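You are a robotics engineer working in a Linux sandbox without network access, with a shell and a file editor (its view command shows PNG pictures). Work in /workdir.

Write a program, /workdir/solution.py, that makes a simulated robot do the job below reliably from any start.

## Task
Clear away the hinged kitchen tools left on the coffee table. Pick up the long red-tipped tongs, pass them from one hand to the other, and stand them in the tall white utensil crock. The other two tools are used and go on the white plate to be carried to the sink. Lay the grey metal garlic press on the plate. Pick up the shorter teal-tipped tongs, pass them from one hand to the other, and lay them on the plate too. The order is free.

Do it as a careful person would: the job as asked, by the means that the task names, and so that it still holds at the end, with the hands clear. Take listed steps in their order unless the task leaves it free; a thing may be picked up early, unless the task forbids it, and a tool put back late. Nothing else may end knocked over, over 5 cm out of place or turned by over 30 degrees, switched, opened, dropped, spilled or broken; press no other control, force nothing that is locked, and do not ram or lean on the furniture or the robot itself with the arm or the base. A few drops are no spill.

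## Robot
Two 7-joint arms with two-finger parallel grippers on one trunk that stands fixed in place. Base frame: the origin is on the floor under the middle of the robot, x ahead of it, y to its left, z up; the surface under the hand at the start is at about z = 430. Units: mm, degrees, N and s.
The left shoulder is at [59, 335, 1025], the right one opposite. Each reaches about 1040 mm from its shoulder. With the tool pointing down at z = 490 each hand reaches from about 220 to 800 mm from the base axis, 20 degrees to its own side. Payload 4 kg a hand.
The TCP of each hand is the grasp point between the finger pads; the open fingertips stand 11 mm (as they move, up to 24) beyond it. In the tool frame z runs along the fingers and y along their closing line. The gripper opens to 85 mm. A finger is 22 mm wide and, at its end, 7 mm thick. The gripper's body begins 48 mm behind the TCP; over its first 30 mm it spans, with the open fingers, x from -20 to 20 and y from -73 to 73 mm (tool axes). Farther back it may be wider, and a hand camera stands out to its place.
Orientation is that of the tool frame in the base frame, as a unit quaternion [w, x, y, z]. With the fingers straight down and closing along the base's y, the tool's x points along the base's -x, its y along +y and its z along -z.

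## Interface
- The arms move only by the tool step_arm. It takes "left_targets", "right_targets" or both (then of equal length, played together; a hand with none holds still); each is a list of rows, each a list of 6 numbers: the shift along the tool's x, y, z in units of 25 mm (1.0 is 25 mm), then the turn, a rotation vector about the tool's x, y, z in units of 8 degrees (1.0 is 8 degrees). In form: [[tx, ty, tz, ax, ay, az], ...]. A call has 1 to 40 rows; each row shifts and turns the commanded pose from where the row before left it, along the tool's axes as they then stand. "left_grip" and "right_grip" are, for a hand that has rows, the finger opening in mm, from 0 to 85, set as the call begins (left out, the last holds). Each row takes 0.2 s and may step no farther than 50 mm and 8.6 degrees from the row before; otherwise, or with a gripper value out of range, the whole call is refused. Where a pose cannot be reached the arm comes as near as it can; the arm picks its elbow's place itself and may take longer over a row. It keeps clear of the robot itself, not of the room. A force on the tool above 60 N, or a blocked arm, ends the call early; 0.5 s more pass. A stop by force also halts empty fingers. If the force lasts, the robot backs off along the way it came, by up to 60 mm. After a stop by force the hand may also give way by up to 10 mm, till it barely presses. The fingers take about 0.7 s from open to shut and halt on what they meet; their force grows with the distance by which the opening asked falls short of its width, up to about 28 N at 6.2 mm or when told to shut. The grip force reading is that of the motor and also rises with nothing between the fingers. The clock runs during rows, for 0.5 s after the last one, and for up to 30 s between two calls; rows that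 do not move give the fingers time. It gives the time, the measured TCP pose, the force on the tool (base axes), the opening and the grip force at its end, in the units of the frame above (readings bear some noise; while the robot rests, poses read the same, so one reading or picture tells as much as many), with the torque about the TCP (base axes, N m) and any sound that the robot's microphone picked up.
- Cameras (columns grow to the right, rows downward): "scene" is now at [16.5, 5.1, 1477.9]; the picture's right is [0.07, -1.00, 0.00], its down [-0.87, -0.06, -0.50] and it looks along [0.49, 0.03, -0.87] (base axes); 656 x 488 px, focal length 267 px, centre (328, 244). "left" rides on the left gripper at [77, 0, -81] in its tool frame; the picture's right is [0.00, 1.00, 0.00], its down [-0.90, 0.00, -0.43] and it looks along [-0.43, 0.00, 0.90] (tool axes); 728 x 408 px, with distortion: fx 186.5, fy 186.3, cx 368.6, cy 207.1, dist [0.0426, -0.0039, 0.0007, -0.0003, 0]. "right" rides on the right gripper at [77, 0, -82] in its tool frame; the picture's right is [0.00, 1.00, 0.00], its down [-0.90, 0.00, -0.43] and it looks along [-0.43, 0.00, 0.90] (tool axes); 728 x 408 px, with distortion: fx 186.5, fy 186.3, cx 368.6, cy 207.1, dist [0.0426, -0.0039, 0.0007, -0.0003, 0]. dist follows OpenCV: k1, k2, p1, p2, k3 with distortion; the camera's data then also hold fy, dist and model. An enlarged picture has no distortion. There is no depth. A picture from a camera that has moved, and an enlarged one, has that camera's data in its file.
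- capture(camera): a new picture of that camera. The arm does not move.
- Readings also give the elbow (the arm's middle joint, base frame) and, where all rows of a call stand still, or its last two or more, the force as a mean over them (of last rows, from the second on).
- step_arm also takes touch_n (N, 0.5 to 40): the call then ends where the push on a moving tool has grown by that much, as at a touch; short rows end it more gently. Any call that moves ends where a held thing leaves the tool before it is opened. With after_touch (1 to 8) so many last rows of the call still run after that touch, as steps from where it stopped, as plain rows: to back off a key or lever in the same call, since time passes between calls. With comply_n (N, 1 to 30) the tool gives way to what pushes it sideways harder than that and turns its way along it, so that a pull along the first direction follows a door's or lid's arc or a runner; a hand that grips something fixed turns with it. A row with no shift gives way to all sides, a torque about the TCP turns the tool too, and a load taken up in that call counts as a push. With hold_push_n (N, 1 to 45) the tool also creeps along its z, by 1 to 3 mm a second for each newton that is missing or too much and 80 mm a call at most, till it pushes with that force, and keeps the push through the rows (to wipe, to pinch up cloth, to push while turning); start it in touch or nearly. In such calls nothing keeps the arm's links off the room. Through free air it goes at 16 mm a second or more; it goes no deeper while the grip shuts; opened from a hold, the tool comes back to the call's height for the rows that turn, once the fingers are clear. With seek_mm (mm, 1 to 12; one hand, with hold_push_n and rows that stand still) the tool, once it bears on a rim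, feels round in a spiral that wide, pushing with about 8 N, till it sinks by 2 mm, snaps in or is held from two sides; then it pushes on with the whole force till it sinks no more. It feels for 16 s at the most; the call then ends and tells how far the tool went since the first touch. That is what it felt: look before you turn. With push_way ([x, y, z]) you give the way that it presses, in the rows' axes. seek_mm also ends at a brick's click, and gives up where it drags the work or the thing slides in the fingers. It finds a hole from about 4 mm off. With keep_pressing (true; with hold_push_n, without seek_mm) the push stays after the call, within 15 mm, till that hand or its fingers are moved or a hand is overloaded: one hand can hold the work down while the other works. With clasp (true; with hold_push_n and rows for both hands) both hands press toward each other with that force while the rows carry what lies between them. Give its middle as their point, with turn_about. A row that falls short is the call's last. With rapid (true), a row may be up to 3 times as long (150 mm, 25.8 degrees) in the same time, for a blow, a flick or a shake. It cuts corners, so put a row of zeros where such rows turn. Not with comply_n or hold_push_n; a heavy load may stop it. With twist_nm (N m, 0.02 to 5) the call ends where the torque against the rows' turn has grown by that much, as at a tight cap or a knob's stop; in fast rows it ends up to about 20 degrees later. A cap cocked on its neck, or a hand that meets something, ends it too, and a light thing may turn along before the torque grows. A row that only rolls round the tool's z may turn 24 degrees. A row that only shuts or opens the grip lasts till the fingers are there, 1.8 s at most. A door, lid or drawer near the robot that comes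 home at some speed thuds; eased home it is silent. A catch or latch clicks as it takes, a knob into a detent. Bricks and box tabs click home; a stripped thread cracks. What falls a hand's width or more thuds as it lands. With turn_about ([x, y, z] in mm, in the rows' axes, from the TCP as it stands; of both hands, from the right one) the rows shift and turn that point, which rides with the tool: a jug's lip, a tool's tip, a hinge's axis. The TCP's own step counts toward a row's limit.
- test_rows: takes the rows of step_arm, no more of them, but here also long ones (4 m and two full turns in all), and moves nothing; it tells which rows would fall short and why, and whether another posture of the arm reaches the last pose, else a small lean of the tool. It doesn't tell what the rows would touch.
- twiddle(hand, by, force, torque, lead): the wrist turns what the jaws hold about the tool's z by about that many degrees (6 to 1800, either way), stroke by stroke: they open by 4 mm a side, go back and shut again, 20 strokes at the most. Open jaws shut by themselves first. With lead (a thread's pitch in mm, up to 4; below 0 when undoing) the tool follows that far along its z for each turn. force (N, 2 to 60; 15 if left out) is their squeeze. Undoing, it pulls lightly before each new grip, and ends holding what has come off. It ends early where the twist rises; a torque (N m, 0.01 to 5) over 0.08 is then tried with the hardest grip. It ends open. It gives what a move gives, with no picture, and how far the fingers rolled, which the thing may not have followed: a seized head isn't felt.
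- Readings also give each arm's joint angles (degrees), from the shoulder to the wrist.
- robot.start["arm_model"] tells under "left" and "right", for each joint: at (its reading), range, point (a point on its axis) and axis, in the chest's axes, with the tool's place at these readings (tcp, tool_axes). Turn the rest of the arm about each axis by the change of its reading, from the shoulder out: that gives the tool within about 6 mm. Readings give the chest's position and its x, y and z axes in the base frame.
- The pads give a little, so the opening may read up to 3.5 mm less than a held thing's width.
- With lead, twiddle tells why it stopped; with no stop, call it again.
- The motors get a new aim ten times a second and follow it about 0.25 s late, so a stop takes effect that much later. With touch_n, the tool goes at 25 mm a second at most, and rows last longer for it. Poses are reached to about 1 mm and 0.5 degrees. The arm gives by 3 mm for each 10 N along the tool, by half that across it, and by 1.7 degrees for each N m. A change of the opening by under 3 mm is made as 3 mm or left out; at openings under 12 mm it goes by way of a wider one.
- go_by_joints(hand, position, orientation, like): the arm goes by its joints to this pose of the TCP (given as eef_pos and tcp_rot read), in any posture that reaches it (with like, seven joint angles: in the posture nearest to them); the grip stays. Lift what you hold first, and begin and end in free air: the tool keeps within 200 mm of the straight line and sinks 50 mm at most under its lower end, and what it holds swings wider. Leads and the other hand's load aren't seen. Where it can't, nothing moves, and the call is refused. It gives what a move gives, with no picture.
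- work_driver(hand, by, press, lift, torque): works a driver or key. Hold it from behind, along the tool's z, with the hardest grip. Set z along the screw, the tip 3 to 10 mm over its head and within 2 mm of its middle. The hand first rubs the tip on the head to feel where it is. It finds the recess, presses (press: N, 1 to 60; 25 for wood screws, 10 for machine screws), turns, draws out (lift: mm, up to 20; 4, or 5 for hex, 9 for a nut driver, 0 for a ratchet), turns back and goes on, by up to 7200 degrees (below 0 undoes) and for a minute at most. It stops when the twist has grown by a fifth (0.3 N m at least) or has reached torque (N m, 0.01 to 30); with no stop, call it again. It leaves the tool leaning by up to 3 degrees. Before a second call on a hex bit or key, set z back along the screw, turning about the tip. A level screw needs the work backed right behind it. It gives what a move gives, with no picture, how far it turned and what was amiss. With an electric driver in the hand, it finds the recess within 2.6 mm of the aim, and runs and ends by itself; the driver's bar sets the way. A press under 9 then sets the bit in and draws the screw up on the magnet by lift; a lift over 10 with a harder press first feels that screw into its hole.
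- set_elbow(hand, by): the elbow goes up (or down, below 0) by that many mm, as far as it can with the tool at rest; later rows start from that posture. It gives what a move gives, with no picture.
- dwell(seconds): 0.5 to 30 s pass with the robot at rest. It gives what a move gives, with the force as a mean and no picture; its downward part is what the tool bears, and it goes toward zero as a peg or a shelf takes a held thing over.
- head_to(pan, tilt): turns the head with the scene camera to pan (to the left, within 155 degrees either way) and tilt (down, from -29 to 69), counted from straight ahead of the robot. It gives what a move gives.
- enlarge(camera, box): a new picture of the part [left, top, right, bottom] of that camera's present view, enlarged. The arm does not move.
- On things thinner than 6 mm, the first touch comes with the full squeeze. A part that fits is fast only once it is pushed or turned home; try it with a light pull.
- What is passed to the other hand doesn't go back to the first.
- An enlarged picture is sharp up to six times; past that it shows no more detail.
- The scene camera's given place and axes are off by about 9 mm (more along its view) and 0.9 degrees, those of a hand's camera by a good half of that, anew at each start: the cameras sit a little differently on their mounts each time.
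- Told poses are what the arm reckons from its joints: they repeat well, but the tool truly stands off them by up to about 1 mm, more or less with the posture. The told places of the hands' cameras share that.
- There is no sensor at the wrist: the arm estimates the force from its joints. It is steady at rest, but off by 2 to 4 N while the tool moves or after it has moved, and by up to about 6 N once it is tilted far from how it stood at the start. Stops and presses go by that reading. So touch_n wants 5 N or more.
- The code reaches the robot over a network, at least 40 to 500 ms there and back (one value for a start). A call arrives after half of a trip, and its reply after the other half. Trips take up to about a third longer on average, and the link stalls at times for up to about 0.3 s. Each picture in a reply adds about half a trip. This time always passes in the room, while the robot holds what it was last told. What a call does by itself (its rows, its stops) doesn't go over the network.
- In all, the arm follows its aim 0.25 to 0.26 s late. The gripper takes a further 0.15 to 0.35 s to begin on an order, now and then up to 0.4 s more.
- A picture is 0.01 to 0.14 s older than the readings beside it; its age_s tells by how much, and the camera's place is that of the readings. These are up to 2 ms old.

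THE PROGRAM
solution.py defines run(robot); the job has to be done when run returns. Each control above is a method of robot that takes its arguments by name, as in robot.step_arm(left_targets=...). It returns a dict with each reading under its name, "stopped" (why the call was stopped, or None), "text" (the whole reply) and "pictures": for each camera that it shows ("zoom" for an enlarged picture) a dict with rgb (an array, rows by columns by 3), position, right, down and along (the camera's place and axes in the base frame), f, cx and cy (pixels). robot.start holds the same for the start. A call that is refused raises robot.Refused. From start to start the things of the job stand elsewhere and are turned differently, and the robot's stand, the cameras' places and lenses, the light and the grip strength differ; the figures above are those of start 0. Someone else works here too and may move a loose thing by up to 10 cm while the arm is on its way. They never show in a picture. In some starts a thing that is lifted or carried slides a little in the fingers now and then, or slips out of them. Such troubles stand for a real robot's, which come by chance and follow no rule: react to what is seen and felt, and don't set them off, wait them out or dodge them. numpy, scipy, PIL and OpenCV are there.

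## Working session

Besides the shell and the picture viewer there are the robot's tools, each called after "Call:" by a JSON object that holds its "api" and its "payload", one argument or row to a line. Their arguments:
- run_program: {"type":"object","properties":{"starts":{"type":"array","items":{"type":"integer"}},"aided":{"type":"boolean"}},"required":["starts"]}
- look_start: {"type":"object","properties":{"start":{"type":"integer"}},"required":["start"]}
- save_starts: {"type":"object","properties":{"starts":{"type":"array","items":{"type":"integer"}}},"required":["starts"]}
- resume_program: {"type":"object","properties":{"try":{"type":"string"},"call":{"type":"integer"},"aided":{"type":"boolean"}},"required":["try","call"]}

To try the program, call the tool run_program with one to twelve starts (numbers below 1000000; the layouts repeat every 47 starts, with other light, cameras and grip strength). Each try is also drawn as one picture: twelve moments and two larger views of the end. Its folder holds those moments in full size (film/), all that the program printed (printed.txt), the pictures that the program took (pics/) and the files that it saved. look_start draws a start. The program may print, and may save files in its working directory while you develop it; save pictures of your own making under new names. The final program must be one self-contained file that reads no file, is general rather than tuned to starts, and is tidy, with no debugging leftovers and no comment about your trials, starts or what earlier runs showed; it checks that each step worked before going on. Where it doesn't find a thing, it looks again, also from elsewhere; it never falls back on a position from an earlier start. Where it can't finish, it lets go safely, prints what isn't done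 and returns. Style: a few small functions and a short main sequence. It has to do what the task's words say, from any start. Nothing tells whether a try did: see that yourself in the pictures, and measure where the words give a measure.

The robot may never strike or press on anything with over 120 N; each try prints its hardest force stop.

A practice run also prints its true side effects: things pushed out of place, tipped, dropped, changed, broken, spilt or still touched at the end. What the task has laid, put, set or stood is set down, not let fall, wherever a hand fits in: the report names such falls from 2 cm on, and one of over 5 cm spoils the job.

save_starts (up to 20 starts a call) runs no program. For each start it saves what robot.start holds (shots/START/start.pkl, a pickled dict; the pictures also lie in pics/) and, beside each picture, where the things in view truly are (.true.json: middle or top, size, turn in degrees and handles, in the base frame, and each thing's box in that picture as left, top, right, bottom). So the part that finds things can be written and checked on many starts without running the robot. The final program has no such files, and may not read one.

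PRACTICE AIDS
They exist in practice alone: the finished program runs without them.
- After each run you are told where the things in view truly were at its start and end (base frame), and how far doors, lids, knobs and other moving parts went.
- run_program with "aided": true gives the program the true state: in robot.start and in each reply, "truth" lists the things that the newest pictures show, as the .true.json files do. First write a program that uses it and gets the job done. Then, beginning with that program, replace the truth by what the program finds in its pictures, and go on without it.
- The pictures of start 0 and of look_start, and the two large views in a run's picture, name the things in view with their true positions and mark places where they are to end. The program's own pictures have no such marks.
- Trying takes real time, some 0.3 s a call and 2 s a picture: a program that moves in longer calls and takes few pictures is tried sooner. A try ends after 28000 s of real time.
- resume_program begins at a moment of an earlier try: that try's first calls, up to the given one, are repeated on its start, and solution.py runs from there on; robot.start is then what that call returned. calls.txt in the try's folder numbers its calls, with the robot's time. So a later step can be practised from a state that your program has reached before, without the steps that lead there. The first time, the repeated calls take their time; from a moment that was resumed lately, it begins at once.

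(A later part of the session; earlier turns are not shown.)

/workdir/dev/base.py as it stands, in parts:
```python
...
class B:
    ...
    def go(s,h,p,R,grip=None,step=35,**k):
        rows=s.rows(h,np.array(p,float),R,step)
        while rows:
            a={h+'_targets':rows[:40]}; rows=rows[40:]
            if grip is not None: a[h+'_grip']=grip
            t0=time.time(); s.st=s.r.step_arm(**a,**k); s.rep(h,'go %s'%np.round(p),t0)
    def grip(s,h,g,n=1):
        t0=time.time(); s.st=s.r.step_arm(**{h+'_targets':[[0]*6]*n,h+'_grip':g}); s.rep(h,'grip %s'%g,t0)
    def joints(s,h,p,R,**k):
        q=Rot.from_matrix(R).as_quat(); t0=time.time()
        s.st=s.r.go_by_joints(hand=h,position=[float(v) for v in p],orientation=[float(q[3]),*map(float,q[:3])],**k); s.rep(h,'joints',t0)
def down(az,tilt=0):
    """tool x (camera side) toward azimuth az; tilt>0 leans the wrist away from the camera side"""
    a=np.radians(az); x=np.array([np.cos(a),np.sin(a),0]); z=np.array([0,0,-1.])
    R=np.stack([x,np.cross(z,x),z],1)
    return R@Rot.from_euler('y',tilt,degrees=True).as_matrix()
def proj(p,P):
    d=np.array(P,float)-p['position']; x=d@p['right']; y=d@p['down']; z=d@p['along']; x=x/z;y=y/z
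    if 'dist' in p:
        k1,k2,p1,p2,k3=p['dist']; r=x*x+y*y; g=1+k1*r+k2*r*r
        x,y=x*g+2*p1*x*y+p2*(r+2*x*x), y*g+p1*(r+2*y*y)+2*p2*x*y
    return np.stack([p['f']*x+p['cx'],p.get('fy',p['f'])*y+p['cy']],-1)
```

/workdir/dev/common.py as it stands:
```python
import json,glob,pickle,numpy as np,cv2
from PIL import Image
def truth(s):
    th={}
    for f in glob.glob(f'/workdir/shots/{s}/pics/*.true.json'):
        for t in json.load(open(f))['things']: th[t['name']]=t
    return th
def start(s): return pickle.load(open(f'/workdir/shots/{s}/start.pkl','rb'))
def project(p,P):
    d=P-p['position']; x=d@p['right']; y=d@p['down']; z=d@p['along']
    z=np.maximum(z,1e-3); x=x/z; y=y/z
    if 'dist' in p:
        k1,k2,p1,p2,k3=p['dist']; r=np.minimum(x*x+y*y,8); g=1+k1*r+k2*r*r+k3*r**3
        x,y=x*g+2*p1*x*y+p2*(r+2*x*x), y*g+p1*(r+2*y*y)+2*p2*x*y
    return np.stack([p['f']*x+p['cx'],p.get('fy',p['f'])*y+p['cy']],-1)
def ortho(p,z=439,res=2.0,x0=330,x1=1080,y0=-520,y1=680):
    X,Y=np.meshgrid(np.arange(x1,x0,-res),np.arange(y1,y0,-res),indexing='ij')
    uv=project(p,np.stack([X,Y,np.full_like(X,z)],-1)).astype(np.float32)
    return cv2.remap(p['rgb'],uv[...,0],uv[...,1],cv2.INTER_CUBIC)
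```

```bash
cd /workdir/runs/005_start2; ls . pics film; cat calls.txt | cut -c1-200; grep -v "^\[{" printed.txt | cut -c1-330 | head -110
```

```text
.:
calls.txt
film
film.png
pics
printed.txt
solution.py

film:
00_0s.png
01_0s.png
02_6s.png
03_6s.png
04_6s.png
05_11s.png
06_11s.png
07_16s.png
08_16s.png
09_16s.png
10_20s.png
11_20s.png

pics:
000_left.json
000_left.png
000_right.json
000_right.png
000_scene.json
000_scene.png
002_left.json
002_left.png
003_zoom.json
003_zoom.png
004_zoom.json
004_zoom.png
005_zoom.json
005_zoom.png
009_left.json
009_left.png
011_left.json
011_left.png
020_left.json
020_left.png
023_left.json
023_left.png
025_right.json
025_right.png
1 2.6 s step_arm
2 2.8 s capture
3 3.0 s enlarge
4 3.2 s enlarge
5 3.4 s enlarge
6 3.7 s test_rows
7 5.5 s step_arm
8 5.7 s capture
9 6.6 s step_arm
10 6.7 s capture
11 8.3 s step_arm
12 9.5 s step_arm
13 10.8 s step_arm
14 12.2 s step_arm
15 13.4 s step_arm
16 14.7 s step_arm
17 15.8 s step_arm
18 15.9 s capture
19 16.8 s step_arm
20 17.0 s capture
21 19.3 s step_arm
22 19.4 s capture
dict_keys(['stopped', 'text', 'clock', 'left_eef_pos', 'left_tcp_rot', 'left_ft_force', 'left_moment', 'left_finger_gap', 'left_gripper_force', 'left_joint angles', 'left_elbow', 'right_eef_pos', 'right_tcp_rot', 'right_ft_force', 'right_moment', 'right_finger_gap', 'right_gripper_force', 'right_joint angles', 'right_elbow', 'ch
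go [560 170 600] left t 2.6 pos [559.9, 170.5, 599.2] F [-0.5, -1.7, 0.8] M [0.44, 0.04, 0.12] gap 85.1 0.1 q [43.8, 76.1, 46.3, 88.3, -69.5, 48.4, -148.9] stop None pics [] real 4.3
clock: 2.6
left_eef_pos: [559.9, 170.5, 599.2]
left_tcp_rot: [0.0, 0.0, 1.0, 0.002]
left_ft_force: [-0.5, -1.7, 0.8]
left_moment: [0.44, 0.04, 0.12]
left_finger_gap: 85.1
left_gripper_force: 0.1
left_joint angles: [43.8, 76.1, 46.3, 88.3, -69.5, 48.4, -148.9]
left_elbow: [361.0, 52.0, 1121.8]
right_eef_pos: [607.1, -165.0, 839.4]
right_tcp_rot: [0.0, 0.0, 1.0, 0.0]
right_ft_force: [-0.2, 0.1, 0.0]
right_moment: [-0.03, 0.0, 0.02]
right_finger_gap: 85.1
right_gripper_force: 0.0
right_joint angles: [-1.4, 52.0, -36.3, 74.6, 31.4, 63.3, 141.7]
right_elbow: [389.1, -344.9, 1287.1]
left joints allow a turn about the tool's z of: [360.0, -30.0]
chest position: [-0.2, -0.0, 1024.8]
chest axes: [[1.0, 0.0, 0.0], [0.0, 1.0, 0.0], [0.0, 0.0, 1.0]]
head pan, tilt: [-6.0, 62.7]
dict_keys(['stopped', 'text', 'taken', 'truth', 'pictures']) taken
{'position': array([483.3, 170.2, 681.5]), 'right': array([ 1.6e-03,  1.0e+00, -6.0e-04]), 'down': array([ 0.9032, -0.0012,  0.4291]), 'along': array([ 0.4291, -0.0011, -0.9032]), 'f': 499.5, 'cx': 252.3, 'cy': 152.3, 'age_s': 0.048, 'rgb': (409, 728, 3)} 0.9172346591949463
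{'position': array([483.3, 170.4, 681.6]), 'right': array([ 1.3e-03,  1.0e+00, -8.0e-04]), 'down': array([ 9.033e-01, -9.000e-04,  4.290e-01]), 'along': array([ 0.429 , -0.0012, -0.9033]), 'f': 508.9, 'cx': 190.0, 'cy': 430.4, 'age_s': 0.045, 'rgb': (409, 728, 3)} 0.9014925956726074
{'position': array([483.4, 170.4, 681.7]), 'right': array([ 1.3e-03,  1.0e+00, -9.0e-04]), 'down': array([ 9.032e-01, -8.000e-04,  4.291e-01]), 'along': array([ 0.4291, -0.0013, -0.9032]), 'f': 613.5, 'cx': 651.7, 'cy': 392.6, 'age_s': 0.032, 'rgb': (409, 728, 3)} 0.9779136180877686
left hand would fall short: row 5, 6, 7, 8, 9, 10, 11, 12, 13, 14, 15 (row 5: joint 7 at its end (1 is at the shoulder); short by 6.0 mm and 7.0 degrees; another posture of the arm reaches the last pose) dict_keys(['stopped', 'text', 'left hand would fall short', 'truth', 'pictures'])
go [624. 217. 539.] left t 5.5 pos [577.8, 183.1, 583.4] F [-1.5, -0.8, 1.7] M [0.2, -0.01, -0.08] gap 85.1 0.1 q [49.3, 90.4, 68.1, 84.8, -88.5, 68.3, -175.5] stop None pics [] real 3.2
go [624. 217. 458.] left t 6.6 pos [577.8, 183.1, 583.5] F [-1.6, -0.7, 1.8] M [0.19, -0.02, -0.09] gap 85.1 0.1 q [49.2, 90.3, 68.0, 84.9, -88.5, 68.2, -175.4] stop None pics [] real 1.8
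grip 60 left t 8.3 pos [577.8, 183.0, 583.5] F [-1.6, -0.7, 1.7] M [0.2, -0.01, -0.08] gap 60.4 0.1 q [49.2, 90.3, 68.0, 84.9, -88.5, 68.2, -175.4] stop None pics [] real 2.6
grip 50 left t 9.5 pos [577.8, 183.0, 583.5] F [-1.5, -0.8, 1.8] M [0.2, -0.02, -0.08] gap 50.4 0.0 q [49.2, 90.3, 68.0, 84.9, -88.5, 68.2, -175.4] stop None pics [] real 2.1
grip 40 left t 10.8 pos [577.8, 183.0, 583.5] F [-1.5, -0.7, 1.8] M [0.19, -0.02, -0.08] gap 40.5 0.1 q [49.2, 90.3, 68.0, 84.9, -88.5, 68.2, -175.4] stop None pics [] real 2.2
grip 30 left t 12.2 pos [577.3, 183.5, 583.4] F [-2.6, -0.9, 0.5] M [0.24, -0.26, -0.15] gap 30.4 0.1 q [49.3, 90.3, 68.0, 85.0, -88.5, 68.2, -175.2] stop None pics [] real 2.8
grip 20 left t 13.4 pos [577.3, 183.5, 583.3] F [-2.5, -0.9, 0.5] M [0.25, -0.26, -0.15] gap 20.3 0.0 q [49.3, 90.3, 68.0, 85.0, -88.5, 68.2, -175.2] stop None pics [] real 2.0
grip 10 left t 14.7 pos [577.3, 183.6, 583.4] F [-2.6, -0.9, 0.5] M [0.24, -0.27, -0.15] gap 10.4 0.1 q [49.3, 90.3, 68.0, 85.0, -88.5, 68.2, -175.2] stop None pics [] real 2.0
grip 0 left t 15.8 pos [577.3, 183.6, 583.4] F [-2.6, -0.9, 0.5] M [0.24, -0.27, -0.15] gap 0.0 28.8 q [49.3, 90.3, 68.0, 85.0, -88.5, 68.2, -175.2] stop None pics [] real 1.7
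go [624. 217. 559.] left t 16.8 pos [577.3, 183.6, 583.4] F [-2.6, -0.9, 0.5] M [0.24, -0.28, -0.15] gap 0.0 29.2 q [49.3, 90.3, 68.0, 85.0, -88.5, 68.2, -175.2] stop None pics [] real 2.0
go [ 520 -120  620] right t 19.3 pos [566.5, -143.8, 737.2] F [-1.0, -2.2, 0.9] M [0.47, -0.08, 0.33] gap 85.1 0.1 q [36.5, 59.1, -4.0, 83.9, 46.9, 56.4, 70.2] stop None pics [] real 5.1
clock: 19.3
left_eef_pos: [577.2, 183.8, 583.3]
left_tcp_rot: [0.0, -0.266, 0.964, -0.002]
left_ft_force: [-2.6, -0.8, 0.5]
left_moment: [0.23, -0.27, -0.13]
left_finger_gap: 0.0
left_gripper_force: 28.6
left_joint angles: [49.2, 90.3, 67.9, 85.0, -88.5, 68.1, -175.2]
left_elbow: [341.8, 16.9, 1017.3]
right_eef_pos: [566.5, -143.8, 737.2]
right_tcp_rot: [0.213, 0.306, 0.903, -0.213]
right_ft_force: [-1.0, -2.2, 0.9]
right_moment: [0.47, -0.08, 0.33]
right_finger_gap: 85.1
right_gripper_force: 0.1
right_joint angles: [36.5, 59.1, -4.0, 83.9, 46.9, 56.4, 70.2]
right_elbow: [353.2, -120.0, 1240.9]
right hand out of reach, approached as far as the arm can: row 8 (row 8: the arm would meet the other arm; short by 16.0 mm and 7.0 degrees)
right joints allow a turn about the tool's z of: [60.0, -110.0]
chest position: [-0.2, -0.0, 1024.8]
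chest axes: [[1.0, 0.0, 0.0], [0.0, 1.0, 0.0], [0.0, 0.0, 1.0]]
head pan, tilt: [-6.0, 62.7]
```

View /workdir/runs/005_start2/film.png

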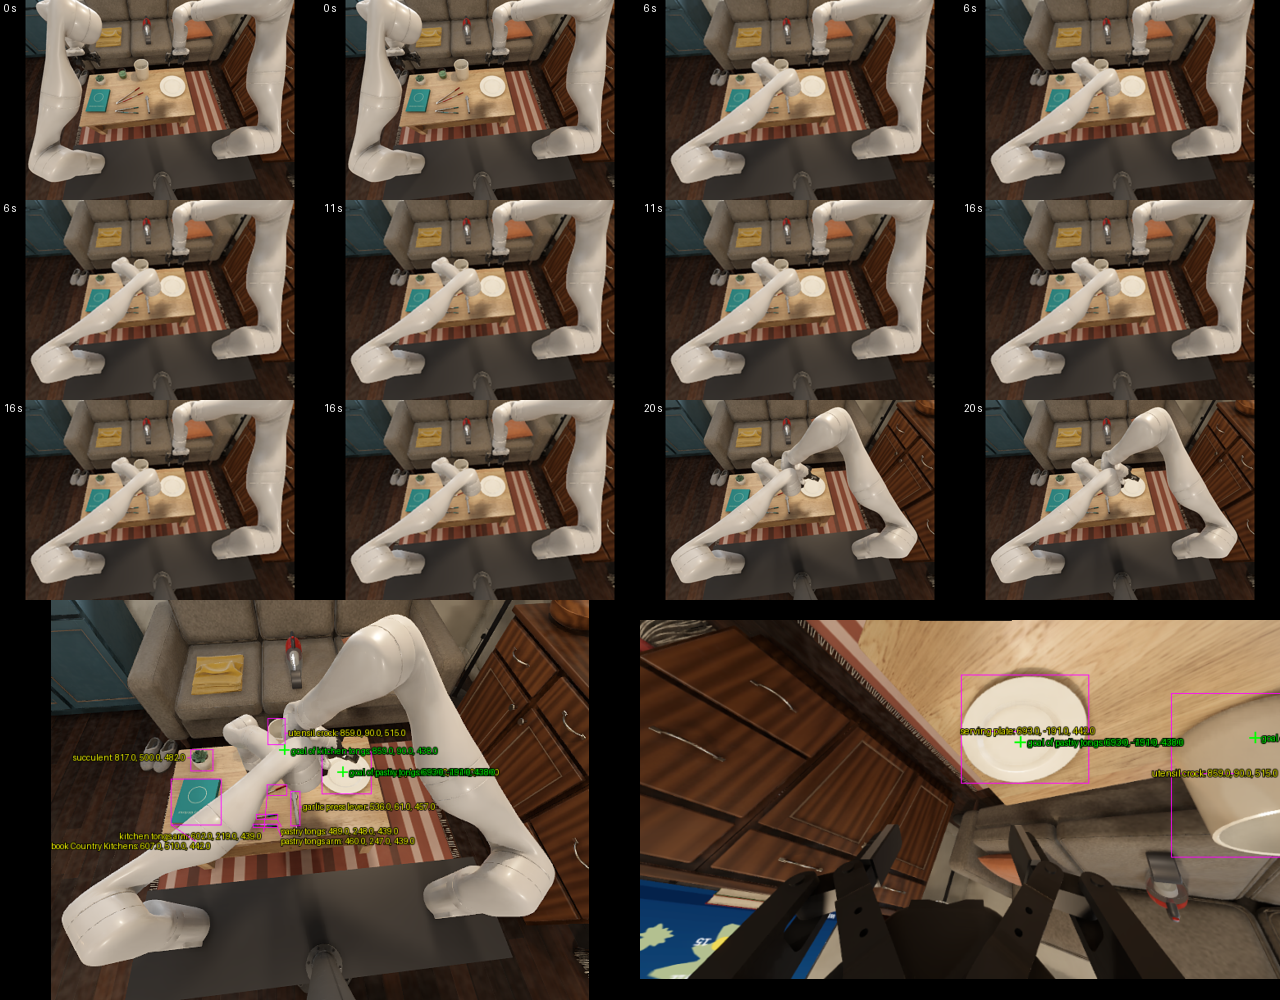

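```bash
cd /workdir; python3 - <<'E'
import sys; sys.path.insert(0,'/workdir/dev')
from common import *
for s in range(0,47,2):
    st=start(s); print(s,st['left_joint angles'],st['right_joint angles'],st['pictures']['left']['f'],st['pictures']['right']['f'],st['pictures']['scene']['f'],np.round(st['pictures']['left']['position']-st['left_eef_pos'],0),st['pictures']['left']['along'])
d='runs/005_start2/pics/'
ims=[np.array(Image.open(d+f).convert('RGB'))[:408] for f in['002_left.png','003_zoom.png','004_zoom.png','005_zoom.png']]
Image.fromarray(np.vstack([np.hstack(ims[:2]),np.hstack(ims[2:])])).save('dev/m.png')
E
```

```text
0 [-10.4, 48.7, -42.6, 80.6, 34.5, 64.0, 142.4] [-17.6, 49.0, -51.0, 83.2, 39.6, 66.8, 140.5] 186.5 186.5 267.1 [-76.  -1.  82.] [ 4.291e-01  2.000e-04 -9.032e-01]
2 [26.2, 53.2, 62.7, 79.4, -47.3, 75.5, -141.8] [-1.4, 52.0, -36.3, 74.6, 31.4, 63.3, 141.7] 186.5 186.5 305.7 [-76.   0.  82.] [ 0.4292 -0.001  -0.9033]
4 [17.3, 37.1, 40.5, 85.6, -25.2, 66.7, -152.5] [3.2, 41.1, -32.3, 88.7, 24.7, 57.3, 137.3] 186.5 186.5 290.4 [-77.   1.  82.] [ 0.4291  0.0015 -0.9032]
6 [-21.0, 40.4, -47.8, 86.1, 31.3, 67.5, 147.9] [-0.3, 43.2, -30.7, 96.5, 28.0, 48.2, 137.3] 186.5 186.5 269.8 [-76.  -0.  82.] [ 4.315e-01 -7.000e-04 -9.021e-01]
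8 [-13.2, 40.8, -39.4, 80.7, 26.6, 67.9, 150.6] [-1.4, 37.4, -36.5, 88.1, 24.0, 62.6, 139.3] 186.5 186.5 288.2 [-76.   1.  82.] [ 0.4325  0.0015 -0.9016]
10 [23.0, 49.9, 54.4, 76.3, -40.5, 73.6, -147.7] [5.0, 41.8, -30.6, 88.2, 24.2, 56.5, 137.4] 186.5 186.5 306.1 [-78.   0.  82.] [ 4.323e-01 -4.000e-04 -9.017e-01]
12 [-7.5, 50.3, -42.2, 75.8, 34.3, 66.7, 142.3] [-25.3, 43.7, -56.9, 86.8, 37.9, 70.4, 142.6] 186.5 186.5 260.2 [-76.  -0.  82.] [ 0.4319  0.0015 -0.902 ]
14 [24.6, 52.1, 52.9, 80.0, -42.5, 68.7, -147.2] [0.9, 39.4, -35.3, 87.6, 24.8, 60.9, 137.7] 186.5 186.5 284.6 [-78.  -0.  82.] [ 0.4298 -0.002  -0.9029]
16 [24.1, 34.8, 47.7, 111.6, -34.2, 48.7, -137.9] [8.7, 40.3, -30.7, 80.4, 21.3, 65.0, 137.5] 186.5 186.5 337.3 [-76.   0.  82.] [ 4.296e-01  2.000e-04 -9.031e-01]
18 [32.0, 42.6, 63.3, 90.1, -39.4, 72.1, -142.2] [15.1, 43.5, -23.1, 80.5, 18.2, 59.7, 138.2] 186.5 186.5 323.8 [-78.  -1.  82.] [ 0.4295  0.0011 -0.9031]
20 [12.6, 46.5, 42.1, 93.8, -36.8, 54.3, -137.3] [13.0, 38.6, -24.1, 78.4, 16.2, 66.3, 141.1] 186.5 186.5 261.8 [-76.  -1.  82.] [ 4.307e-01 -5.000e-04 -9.025e-01]
22 [19.1, 40.5, 46.2, 86.0, -30.6, 66.8, -147.5] [8.2, 40.2, -30.8, 81.0, 21.4, 64.5, 137.6] 186.5 186.5 324.7 [-76.  -1.  82.] [ 4.279e-01  6.000e-04 -9.038e-01]
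24 [-12.5, 43.4, -44.8, 78.9, 30.9, 70.1, 145.2] [0.5, 43.3, -31.3, 94.9, 27.9, 49.7, 136.6] 186.5 186.5 259.3 [-78.   1.  82.] [ 0.4316 -0.0022 -0.9021]
26 [32.8, 50.4, 62.8, 81.4, -45.1, 75.3, -147.3] [-13.7, 56.1, -46.5, 73.6, 40.8, 67.0, 144.6] 186.5 186.5 281.5 [-77.  -0.  82.] [ 4.299e-01 -3.000e-04 -9.029e-01]
28 [-20.0, 44.1, -47.8, 85.3, 34.4, 66.0, 146.1] [-4.9, 38.9, -34.1, 97.3, 26.5, 52.1, 140.0] 186.5 186.5 328.4 [-76.  -1.  82.] [ 4.307e-01  6.000e-04 -9.026e-01]
30 [19.9, 41.3, 52.2, 85.6, -33.6, 69.8, -142.6] [11.6, 38.9, -26.4, 78.7, 17.7, 66.5, 140.1] 186.5 186.5 278.5 [-76.  -0.  82.] [ 4.286e-01  5.000e-04 -9.035e-01]
32 [-1.9, 41.4, -33.2, 95.5, 27.6, 51.4, 137.8] [-29.2, 42.4, -57.4, 96.1, 39.3, 63.9, 140.4] 186.5 186.5 261.5 [-77.   0.  82.] [ 4.296e-01  7.000e-04 -9.031e-01]
34 [-15.6, 47.4, -48.2, 81.7, 36.6, 67.2, 142.3] [3.6, 45.1, -30.1, 92.6, 27.7, 49.9, 135.5] 186.5 186.5 251.5 [-76.  -0.  82.] [ 4.313e-01  8.000e-04 -9.022e-01]
36 [28.2, 57.5, 52.2, 75.0, -45.5, 68.8, -153.3] [-18.4, 50.0, -53.3, 79.2, 40.6, 70.7, 142.0] 186.5 186.5 278.4 [-77.   1.  82.] [ 0.4315 -0.001  -0.9022]
38 [34.1, 52.6, 62.9, 86.1, -48.4, 71.3, -144.4] [-10.4, 41.7, -46.7, 83.0, 31.3, 68.7, 139.6] 186.5 186.5 273.0 [-78.  -1.  82.] [ 4.296e-01  1.000e-04 -9.030e-01]
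40 [26.7, 58.9, 51.5, 73.0, -45.9, 69.0, -153.4] [-22.8, 45.6, -53.2, 85.2, 37.9, 68.4, 143.7] 186.5 186.5 267.8 [-77.   1.  82.] [ 0.4299  0.     -0.9029]
42 [-22.0, 41.3, -47.9, 85.3, 32.0, 67.7, 149.1] [-9.9, 43.6, -39.1, 90.6, 31.2, 57.1, 141.3] 186.5 186.5 339.7 [-78.   0.  82.] [ 4.312e-01 -6.000e-04 -9.023e-01]
44 [-20.0, 42.4, -48.4, 83.1, 32.6, 69.3, 147.5] [-1.3, 42.5, -31.4, 97.0, 28.0, 48.5, 137.8] 186.5 186.5 334.2 [-77.   1.  82.] [ 4.304e-01  1.000e-04 -9.027e-01]
46 [-23.2, 41.1, -48.9, 85.7, 32.3, 68.0, 149.1] [-1.8, 50.7, -36.9, 74.6, 31.0, 64.6, 141.9] 186.5 186.5 291.0 [-76.   0.  82.] [ 0.4301  0.0014 -0.9028]
```

View /workdir/dev/m.png

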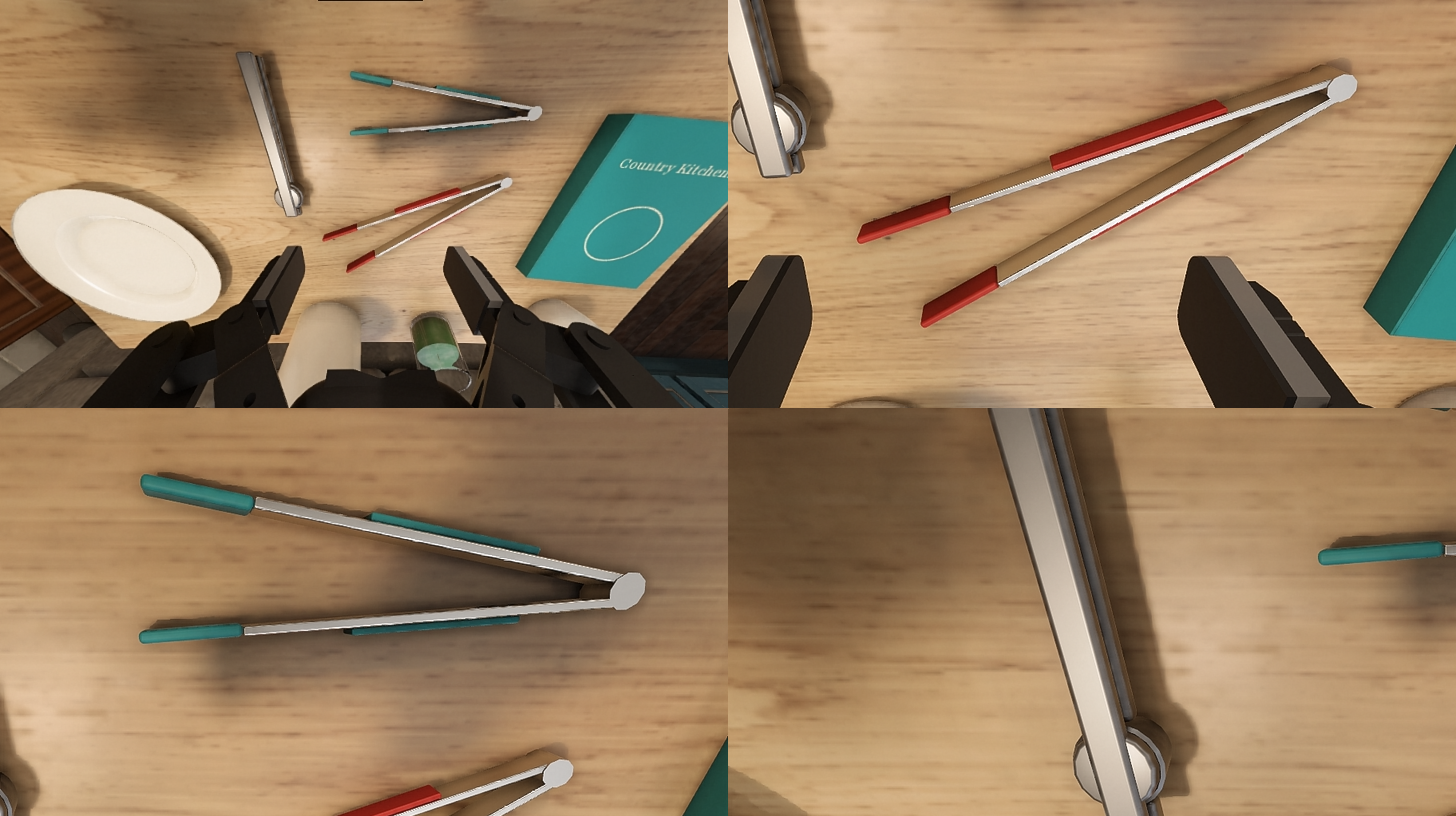

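```bash
cd /workdir; cat > dev/kin0.py <<'E'
import sys; sys.path.insert(0,'/workdir/dev')
from common import *
from scipy.spatial.transform import Rotation as Rot
def fkm(m,q):
    R=np.eye(3); t=np.zeros(3); pts=[]
    for a,p,ax,qq in zip(m['at'],m['point'],m['axis'],q):
        pts.append(R@np.array(p)+t)
        r=Rot.from_rotvec(np.array(ax)/np.linalg.norm(ax)*np.radians(qq-a)).as_matrix()
        t=t+R@(np.array(p)-r@np.array(p)); R=R@r
    return R@np.array(m['tcp'])+t, R@np.array(m['tool_axes']).T, np.array(pts)
for h in('left','right'):
    for s in(0,2):
        p,R,pts=fkm(start(s)['arm_model'][h],[0]*7)
        print(h,p.round(1),R.round(2).tolist(),pts.round(1).tolist())
E
python3 dev/kin0.py
```

```text
left [  60.1  328.7 1044.6] [[-1.0, -0.0, 0.0], [0.0, -1.0, -0.0], [0.0, -0.0, 1.0]] [[60.0, 330.0, -128.4], [60.0, 335.4, -0.0], [60.0, 341.8, 210.4], [60.1, 335.4, 420.7], [60.1, 329.0, 629.1], [60.1, 328.8, 735.1], [60.1, 328.7, 902.6]]
left [  60.1  328.5 1044.5] [[-1.0, 0.0, 0.0], [-0.0, -1.0, -0.0], [-0.0, -0.0, 1.0]] [[60.0, 330.0, -128.4], [60.0, 335.4, -0.0], [60.0, 341.7, 210.3], [60.1, 335.4, 420.7], [60.1, 329.0, 629.1], [60.1, 328.8, 735.0], [60.1, 328.5, 902.5]]
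right [  60.1 -328.7 1044.6] [[-1.0, -0.0, 0.0], [0.0, -1.0, -0.0], [0.0, -0.0, 1.0]] [[60.0, -330.0, -128.4], [60.0, -335.3, 0.0], [60.0, -341.7, 210.4], [60.1, -335.4, 420.8], [60.1, -329.0, 629.2], [60.2, -328.8, 735.1], [60.2, -328.6, 902.5]]
right [  60.1 -328.6 1044.6] [[-1.0, -0.0, -0.0], [0.0, -1.0, 0.0], [-0.0, 0.0, 1.0]] [[60.0, -330.0, -128.4], [60.0, -335.4, 0.0], [60.0, -341.7, 210.4], [60.0, -335.4, 420.7], [60.1, -329.0, 629.1], [60.0, -328.9, 735.1], [60.0, -328.6, 902.6]]
```

```bash
cd /workdir; cat >> dev/base.py <<'E'
SIDE={'left':1,'right':-1}
def ik(h,p,R,swivel=15):
    s=SIDE[h]; w=np.array(p,float)-309.5*R[:,2]-[60,332*s,1025]; d=np.linalg.norm(w); n=w/d
    a,b=420.7,314.4
    c=np.clip((a*a+d*d-b*b)/(2*a*d),-1,1)
    side=np.cross([0,0,1],n); side/=np.linalg.norm(side); up=np.cross(n,side)
    sw=np.radians(swivel); o=np.cos(sw)*up+s*np.sin(sw)*side
    e=c*n+np.sqrt(1-c*c)*o; y=np.cross(o,n)
    U=np.stack([np.cross(y,e),y,e],1)
    q1,q2,q3=Rot.from_matrix(U).as_euler('ZYZ',degrees=True)
    q4=np.degrees(np.arccos(np.clip((d*d-a*a-b*b)/(2*a*b),-1,1)))
    F=U@Rot.from_euler('y',q4,degrees=True).as_matrix()
    q5,q6,q7=Rot.from_matrix(F.T@R@np.diag([-1,-1,1])).as_euler('ZYZ',degrees=True)
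    return [float(round(v,1)) for v in(-s*q1,q2,s*q3,q4,s*q5,q6,s*q7)]
def lookat(eye,target,up=(0,0,1)):
    """tool pose whose camera sits at eye and looks at target, camera side up"""
    al=np.array(target,float)-eye; al/=np.linalg.norm(al)
    r=np.cross(al,up); r/=np.linalg.norm(r); dn=np.cross(al,r)
    C=np.array([[0,1,0],[-.903,0,-.43],[-.43,0,.903]]).T
    R=Rot.from_matrix(np.stack([r,dn,al],1)@C.T).as_matrix()
    return np.array(eye,float)-R@[77,0,-81.5],R
def zoom(robot,cam,P,w):
    pic=robot.capture(camera=cam)['pictures'][cam]; u,v=proj(pic,P); H,W=pic['rgb'].shape[:2]
    return robot.enlarge(camera=cam,box=[int(max(0,u-w)),int(max(0,v-w*H/W)),int(min(W,u+w)),int(min(H,v+w*H/W))])['pictures']['zoom']
def uvec(a): a=np.radians(a); return np.array([np.cos(a),np.sin(a),0])
E
cat dev/base.py > solution.py; cat >> solution.py <<'E'
def run(robot):
    b=B(robot)
    def J(h,p,R): 
        q=ik(h,p,R); print('like',q); b.joints(h,p,R,like=q)
    yaw=-151; az=yaw+90-7; d=uvec(az)
    hinge=np.array([559,340,439.])
    g=hinge+135*d; R=down(az)
    J('left',g+[0,0,250],R)
    p,Rr=lookat(np.array([540,-170,580.]),[520,60,445]); 
    J('right',p+[0,0,150],Rr); b.go('right',p,Rr)
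    zoom(robot,'right',[518,60,445],90)
    b.go('left',g+[0,0,17],R)
    robot.capture(camera='left')
    for o in (60,50,40,30,20,10,0): b.grip('left',o)
    robot.capture(camera='left')
    b.go('left',g+[0,0,110],R)
    R2=down(-90); g2=np.array([560,100,560.])
    b.go('left',g2,R2)
    robot.capture(camera='left')
    p,Rr=lookat(np.array([330,-60,720.]),g2); b.go('right',p+[0,0,0],Rr)
    zoom(robot,'right',g2+[0,0,30],150)
    zoom(robot,'scene',g2+[0,0,30],70)
    print(b.st['text']); print(b.st.get('truth'))
E
python3 - <<'E'
import sys; sys.path.insert(0,'/workdir/dev')
from base import *
print(ik('left',[588.8,216,862],down(180),35),ik('right',[578.4,-243.4,875.4],down(180),40))
print(ik('right',*lookat(np.array([540,-170,580.]),[520,60,445])),lookat(np.array([540,-170,580.]),[520,60,445])[0])
print(ik('right',*lookat(np.array([330,-60,720.]),[560,100,560])))
E
```

```text
[-12.5, 49.0, -47.2, 81.6, 37.4, 65.7, 139.8] [-19.3, 49.0, -54.6, 84.3, 41.4, 68.3, 138.5]
[-11.8, 122.9, -12.6, 28.8, -61.9, 87.9, 150.6] [533.52939459 -95.58803784 496.38037818]
[49.1, 111.9, -6.4, 116.3, 162.9, 134.0, 173.1]
```

Call:
{"api": "run_program", "payload": {
  "starts": [2],
  "aided": true
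}}

```text
start 2: the program ran to its end; ended at 36 s after 23 calls; force stops 0; side effects: kitchen tongs is still touched; kitchen tongs arm is still touched; picture: runs/006_start2/film.png
truly, at the start (base frame, mm): kitchen tongs middle [632.0, 237.0, 439.0], turned -151.0 degrees; utensil crock middle [859.0, 90.0, 515.0], turned 118.0 degrees; garlic press middle [518.0, 60.0, 442.0], turned 94.0 degrees; serving plate middle [693.0, -191.0, 442.0], turned 17.0 degrees; pastry tongs middle [489.0, 248.0, 439.0], turned 177.0 degrees
truly, at the end (base frame, mm): kitchen tongs middle [561.0, 112.0, 543.0], turned 174.0 degrees; utensil crock middle [859.0, 90.0, 515.0], turned 118.0 degrees; garlic press middle [518.0, 60.0, 442.0], turned 94.0 degrees; serving plate middle [693.0, -191.0, 442.0], turned 17.0 degrees; pastry tongs middle [489.0, 248.0, 439.0], turned 177.0 degrees; kitchen tongs arm middle [555.0, 110.0, 543.0], turned to 13.5 degrees (shut 0.0, open 14.0); garlic press lever middle [536.0, 61.0, 457.0], turned to -0.0 degrees (shut 0.0, open 150.0); pastry tongs arm middle [460.0, 247.0, 439.0], turned to -0.0 degrees (shut 0.0, open 14.0); jar candle middle [867.0, 290.0, 475.0], turned 0.0 degrees; book Country Kitchens middle [607.0, 510.0, 442.0], turned 84.0 degrees
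truly, parts that move: kitchen tongs arm turns from 0 (shut) to 14 (open) degrees: -0 at the start, -0 to 13.5 on the way, 13.5 at the end; garlic press lever turns from 0 (shut) to 150 (open) degrees: -0 at the start, -0 to -0 on the way, -0 at the end; pastry tongs arm turns from 0 (shut) to 14 (open) degrees: -0 at the start, -0 to -0 on the way, -0 at the end
eal 6.2
clock: 34.7
left_eef_pos: [560.1, 99.7, 560.2]
left_tcp_rot: [0.001, 0.708, -0.706, 0.002]
left_ft_force: [-0.9, -2.3, -0.2]
left_moment: [0.38, 0.08, 0.02]
left_finger_gap: 19.2
left_gripper_force: 33.1
left_joint angles: [16.0, 74.6, -15.3, 78.6, 29.4, 30.5, 43.8]
left_elbow: [450.9, 223.8, 1138.1]
right_eef_pos: [479.7, -66.0, 552.1]
right_tcp_rot: [-0.401, 0.594, 0.433, 0.547]
right_ft_force: [1.8, 6.2, 0.7]
right_moment: [-0.31, 0.25, 0.0]
right_finger_gap: 85.1
right_gripper_force: 0.1
right_joint angles: [-46.0, 126.1, -43.9, 82.0, -41.2, 36.7, 174.7]
right_elbow: [292.9, -581.0, 780.1]
right hand out of reach, approached as far as the arm can: row 4 (row 4: joint 2, 7 at its end (1 is at the shoulder); short by 13.0 mm and 4.0 degrees)
right joints allow a turn about the tool's z of: [360.0, 0.0]
chest position: [-0.2, -0.0, 1024.8]
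chest axes: [[1.0, 0.0, 0.0], [0.0, 1.0, 0.0], [0.0, 0.0, 1.0]]
head pan, tilt: [-6.0, 62.7]
[{'name': 'kitchen tongs', 'centre': [561.0, 112.0, 543.0], 'size': [45.0, 265.0, 18.0], 'yaw': 174.0, 'tilt': 0, 'foot_top_z': [534.0, 553.0]}, {'name': 'utensil crock', 'centre': [859.0, 90.0, 515.0], 'size': [132.0, 132.0, 170.0], 'yaw': 118.0, 'tilt': 0, 'foot_top_z': [430.0, 600.0]}, {'name': 'garlic press', 'centre': [518.0, 60.0, 442.0], 'size': [36.0, 172.0, 25.0], 'yaw': 94.0, 'tilt': 0, 'foot_top_z': [430.0, 455.0]}, {'name': 'serving plate', 'centre': [693.0, -191.0, 442.0], 'size': [250.0, 250.0, 24.0], 'yaw': 17.0, 'tilt': 0, 'foot_top_z': [430.0, 454.0]}, {'name': 'pastry tongs', 'centre': [489.0, 248.0, 439.0], 'size': [37.0, 205.0, 18.0], 'yaw': 177.0, 'tilt': 1, 'foot_top_z': [429.0, 449.0]}, {'name': 'kitchen tongs arm', 'centre': [555.0, 110.0, 543.0], 'moves': 'turns', 'axis': [0.0, 0.0, 1.0], 'pivot': [559.0, 239.0, 543.0], 'now': 13.5, 'shut_open': [0.0, 14.0]}, {'name': 'garlic press lever', 'centre': [536.0, 61.0, 457.0], 'moves': 'turns', 'axis': [-0.07, 1.0, 0.0], 'pivot': [600.0, 66.0, 456.0], 'now': -0.0, 'shut_open': [0.0, 150.0]}, {'name': 'pastry tongs arm', 'centre': [460.0, 247.0, 439.0], 'moves': 'turns', 'axis': [-0.02, 0.0, 1.0], 'pivot': [482.0, 344.0, 439.0], 'now': -0.0, 'shut_open': [0.0, 14.0]}, {'name': 'jar candle', 'centre': [867.0, 290.0, 475.0], 'size': [80.0, 80.0, 90.0], 'yaw': 0.0, 'tilt': 0, 'foot_top_z': [430.0, 520.0]}, {'name': 'book Country Kitchens', 'centre': [607.0, 510.0, 442.0], 'size': [170.0, 230.0, 24.0], 'yaw': 84.0, 'tilt': 0, 'foot_top_z': [430.0, 454.0]}]
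```

```bash
cd /workdir/runs/006_start2; grep -E "^(go|grip|joints|like)" printed.txt | cut -c1-230; ls pics/*.png; cat > /workdir/dev/tile.py <<'E'
import sys,numpy as np
from PIL import Image
n=int(sys.argv[1]); ims=[np.array(Image.open(f).convert('RGB')) for f in sys.argv[2:]]
H=max(i.shape[0] for i in ims); W=max(i.shape[1] for i in ims)
ims=[np.pad(i,((0,H-i.shape[0]),(0,W-i.shape[1]),(0,0))) for i in ims]
while len(ims)%n: ims.append(ims[0]*0)
Image.fromarray(np.vstack([np.hstack(ims[i:i+n]) for i in range(0,len(ims),n)])).save('/workdir/dev/m.png')
E
python3 /workdir/dev/tile.py 2 $(ls pics/*.png | grep -v 000_ | grep -v scene)
```

```text
like [2.6, 60.4, -17.3, 81.2, 22.8, 41.9, 39.3]
joints left t 9.9 pos [609.3, 215.0, 689.0] F [-0.6, -2.1, 0.5] M [0.2, -0.04, -0.09] gap 85.1 0.1 q [3.0, 60.7, -16.2, 80.8, 21.9, 41.7, 40.0] stop None pics [] real 14.9
like [-15.1, 97.6, -12.4, 66.9, -64.1, 80.1, 161.0]
joints right t 15.4 pos [533.9, -96.0, 646.6] F [-0.4, 7.5, 1.5] M [-0.58, 0.15, -0.15] gap 85.1 0.0 q [-16.6, 98.2, -14.5, 66.7, -61.6, 78.6, 160.3] stop None pics [] real 9.4
go [534. -96. 496.] right t 17.3 pos [532.4, -95.4, 495.6] F [-0.1, 6.4, 0.9] M [-0.41, 0.12, -0.06] gap 85.1 0.2 q [-12.6, 123.8, -14.8, 27.9, -59.2, 87.8, 150.1] stop None pics [] real 3.5
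go [610. 215. 456.] left t 19.8 pos [609.4, 213.4, 455.9] F [-0.6, -0.8, 0.6] M [0.17, 0.05, 0.06] gap 85.1 0.0 q [6.0, 88.0, -11.5, 65.9, 24.8, 28.3, 39.5] stop None pics [] real 3.9
grip 60 left t 21.4 pos [609.7, 213.6, 455.7] F [-0.2, 0.2, 0.0] M [0.05, 0.08, -0.04] gap 60.4 0.1 q [6.0, 88.1, -11.6, 65.8, 24.8, 28.4, 39.6] stop None pics [] real 3.2
grip 50 left t 22.7 pos [609.7, 213.5, 455.9] F [-0.9, -0.5, -0.1] M [0.17, -0.1, -0.12] gap 51.1 2.2 q [6.0, 88.1, -11.6, 65.8, 24.8, 28.4, 39.6] stop None pics [] real 3.6
grip 40 left t 24.1 pos [609.0, 213.5, 456.3] F [-0.4, -1.1, 0.4] M [0.29, 0.05, -0.01] gap 38.0 3.4 q [6.0, 87.9, -11.5, 66.1, 24.8, 28.2, 39.5] stop None pics [] real 3.9
grip 30 left t 25.9 pos [608.9, 213.3, 455.4] F [0.0, -2.0, 0.4] M [0.45, 0.02, 0.09] gap 27.2 3.6 q [6.1, 88.0, -11.4, 66.0, 24.8, 28.2, 39.3] stop None pics [] real 4.5
grip 20 left t 27.1 pos [609.8, 213.3, 455.7] F [0.0, -1.2, 0.4] M [0.15, -0.2, 0.0] gap 19.2 7.0 q [6.1, 88.0, -11.4, 65.9, 24.8, 28.2, 39.3] stop None pics [] real 2.9
grip 10 left t 28.4 pos [609.8, 213.3, 455.7] F [-0.2, -1.2, 0.3] M [0.15, -0.19, -0.01] gap 19.2 32.7 q [6.1, 88.0, -11.4, 65.9, 24.8, 28.2, 39.3] stop None pics [] real 3.4
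grip 0 left t 29.2 pos [609.8, 213.3, 455.7] F [-0.3, -1.1, 0.3] M [0.14, -0.2, -0.01] gap 19.2 33.0 q [6.1, 88.0, -11.4, 65.9, 24.8, 28.2, 39.3] stop None pics [] real 1.8
go [610. 215. 549.] left t 30.9 pos [609.5, 215.9, 549.2] F [-1.0, -1.4, -0.2] M [0.23, -0.08, 0.04] gap 19.2 33.1 q [4.7, 76.4, -12.9, 74.7, 24.2, 31.8, 39.7] stop None pics [] real 3.6
go [560. 100. 560.] left t 32.3 pos [560.4, 99.7, 560.6] F [0.2, -0.9, 0.2] M [0.12, 0.11, -0.06] gap 19.2 32.6 q [16.1, 74.6, -15.2, 78.6, 29.5, 30.6, 43.8] stop None pics [] real 3.5
go [392. -17. 637.] right t 34.7 pos [479.7, -66.0, 552.1] F [1.8, 6.2, 0.7] M [-0.31, 0.25, 0.0] gap 85.1 0.1 q [-46.0, 126.1, -43.9, 82.0, -41.2, 36.7, 174.7] stop None pics [] real 6.2
pics/000_left.png
pics/000_right.png
pics/000_scene.png
pics/006_right.png
pics/007_zoom.png
pics/009_left.png
pics/019_left.png
pics/023_left.png
pics/025_right.png
pics/026_zoom.png
pics/027_scene.png
pics/028_zoom.png
```

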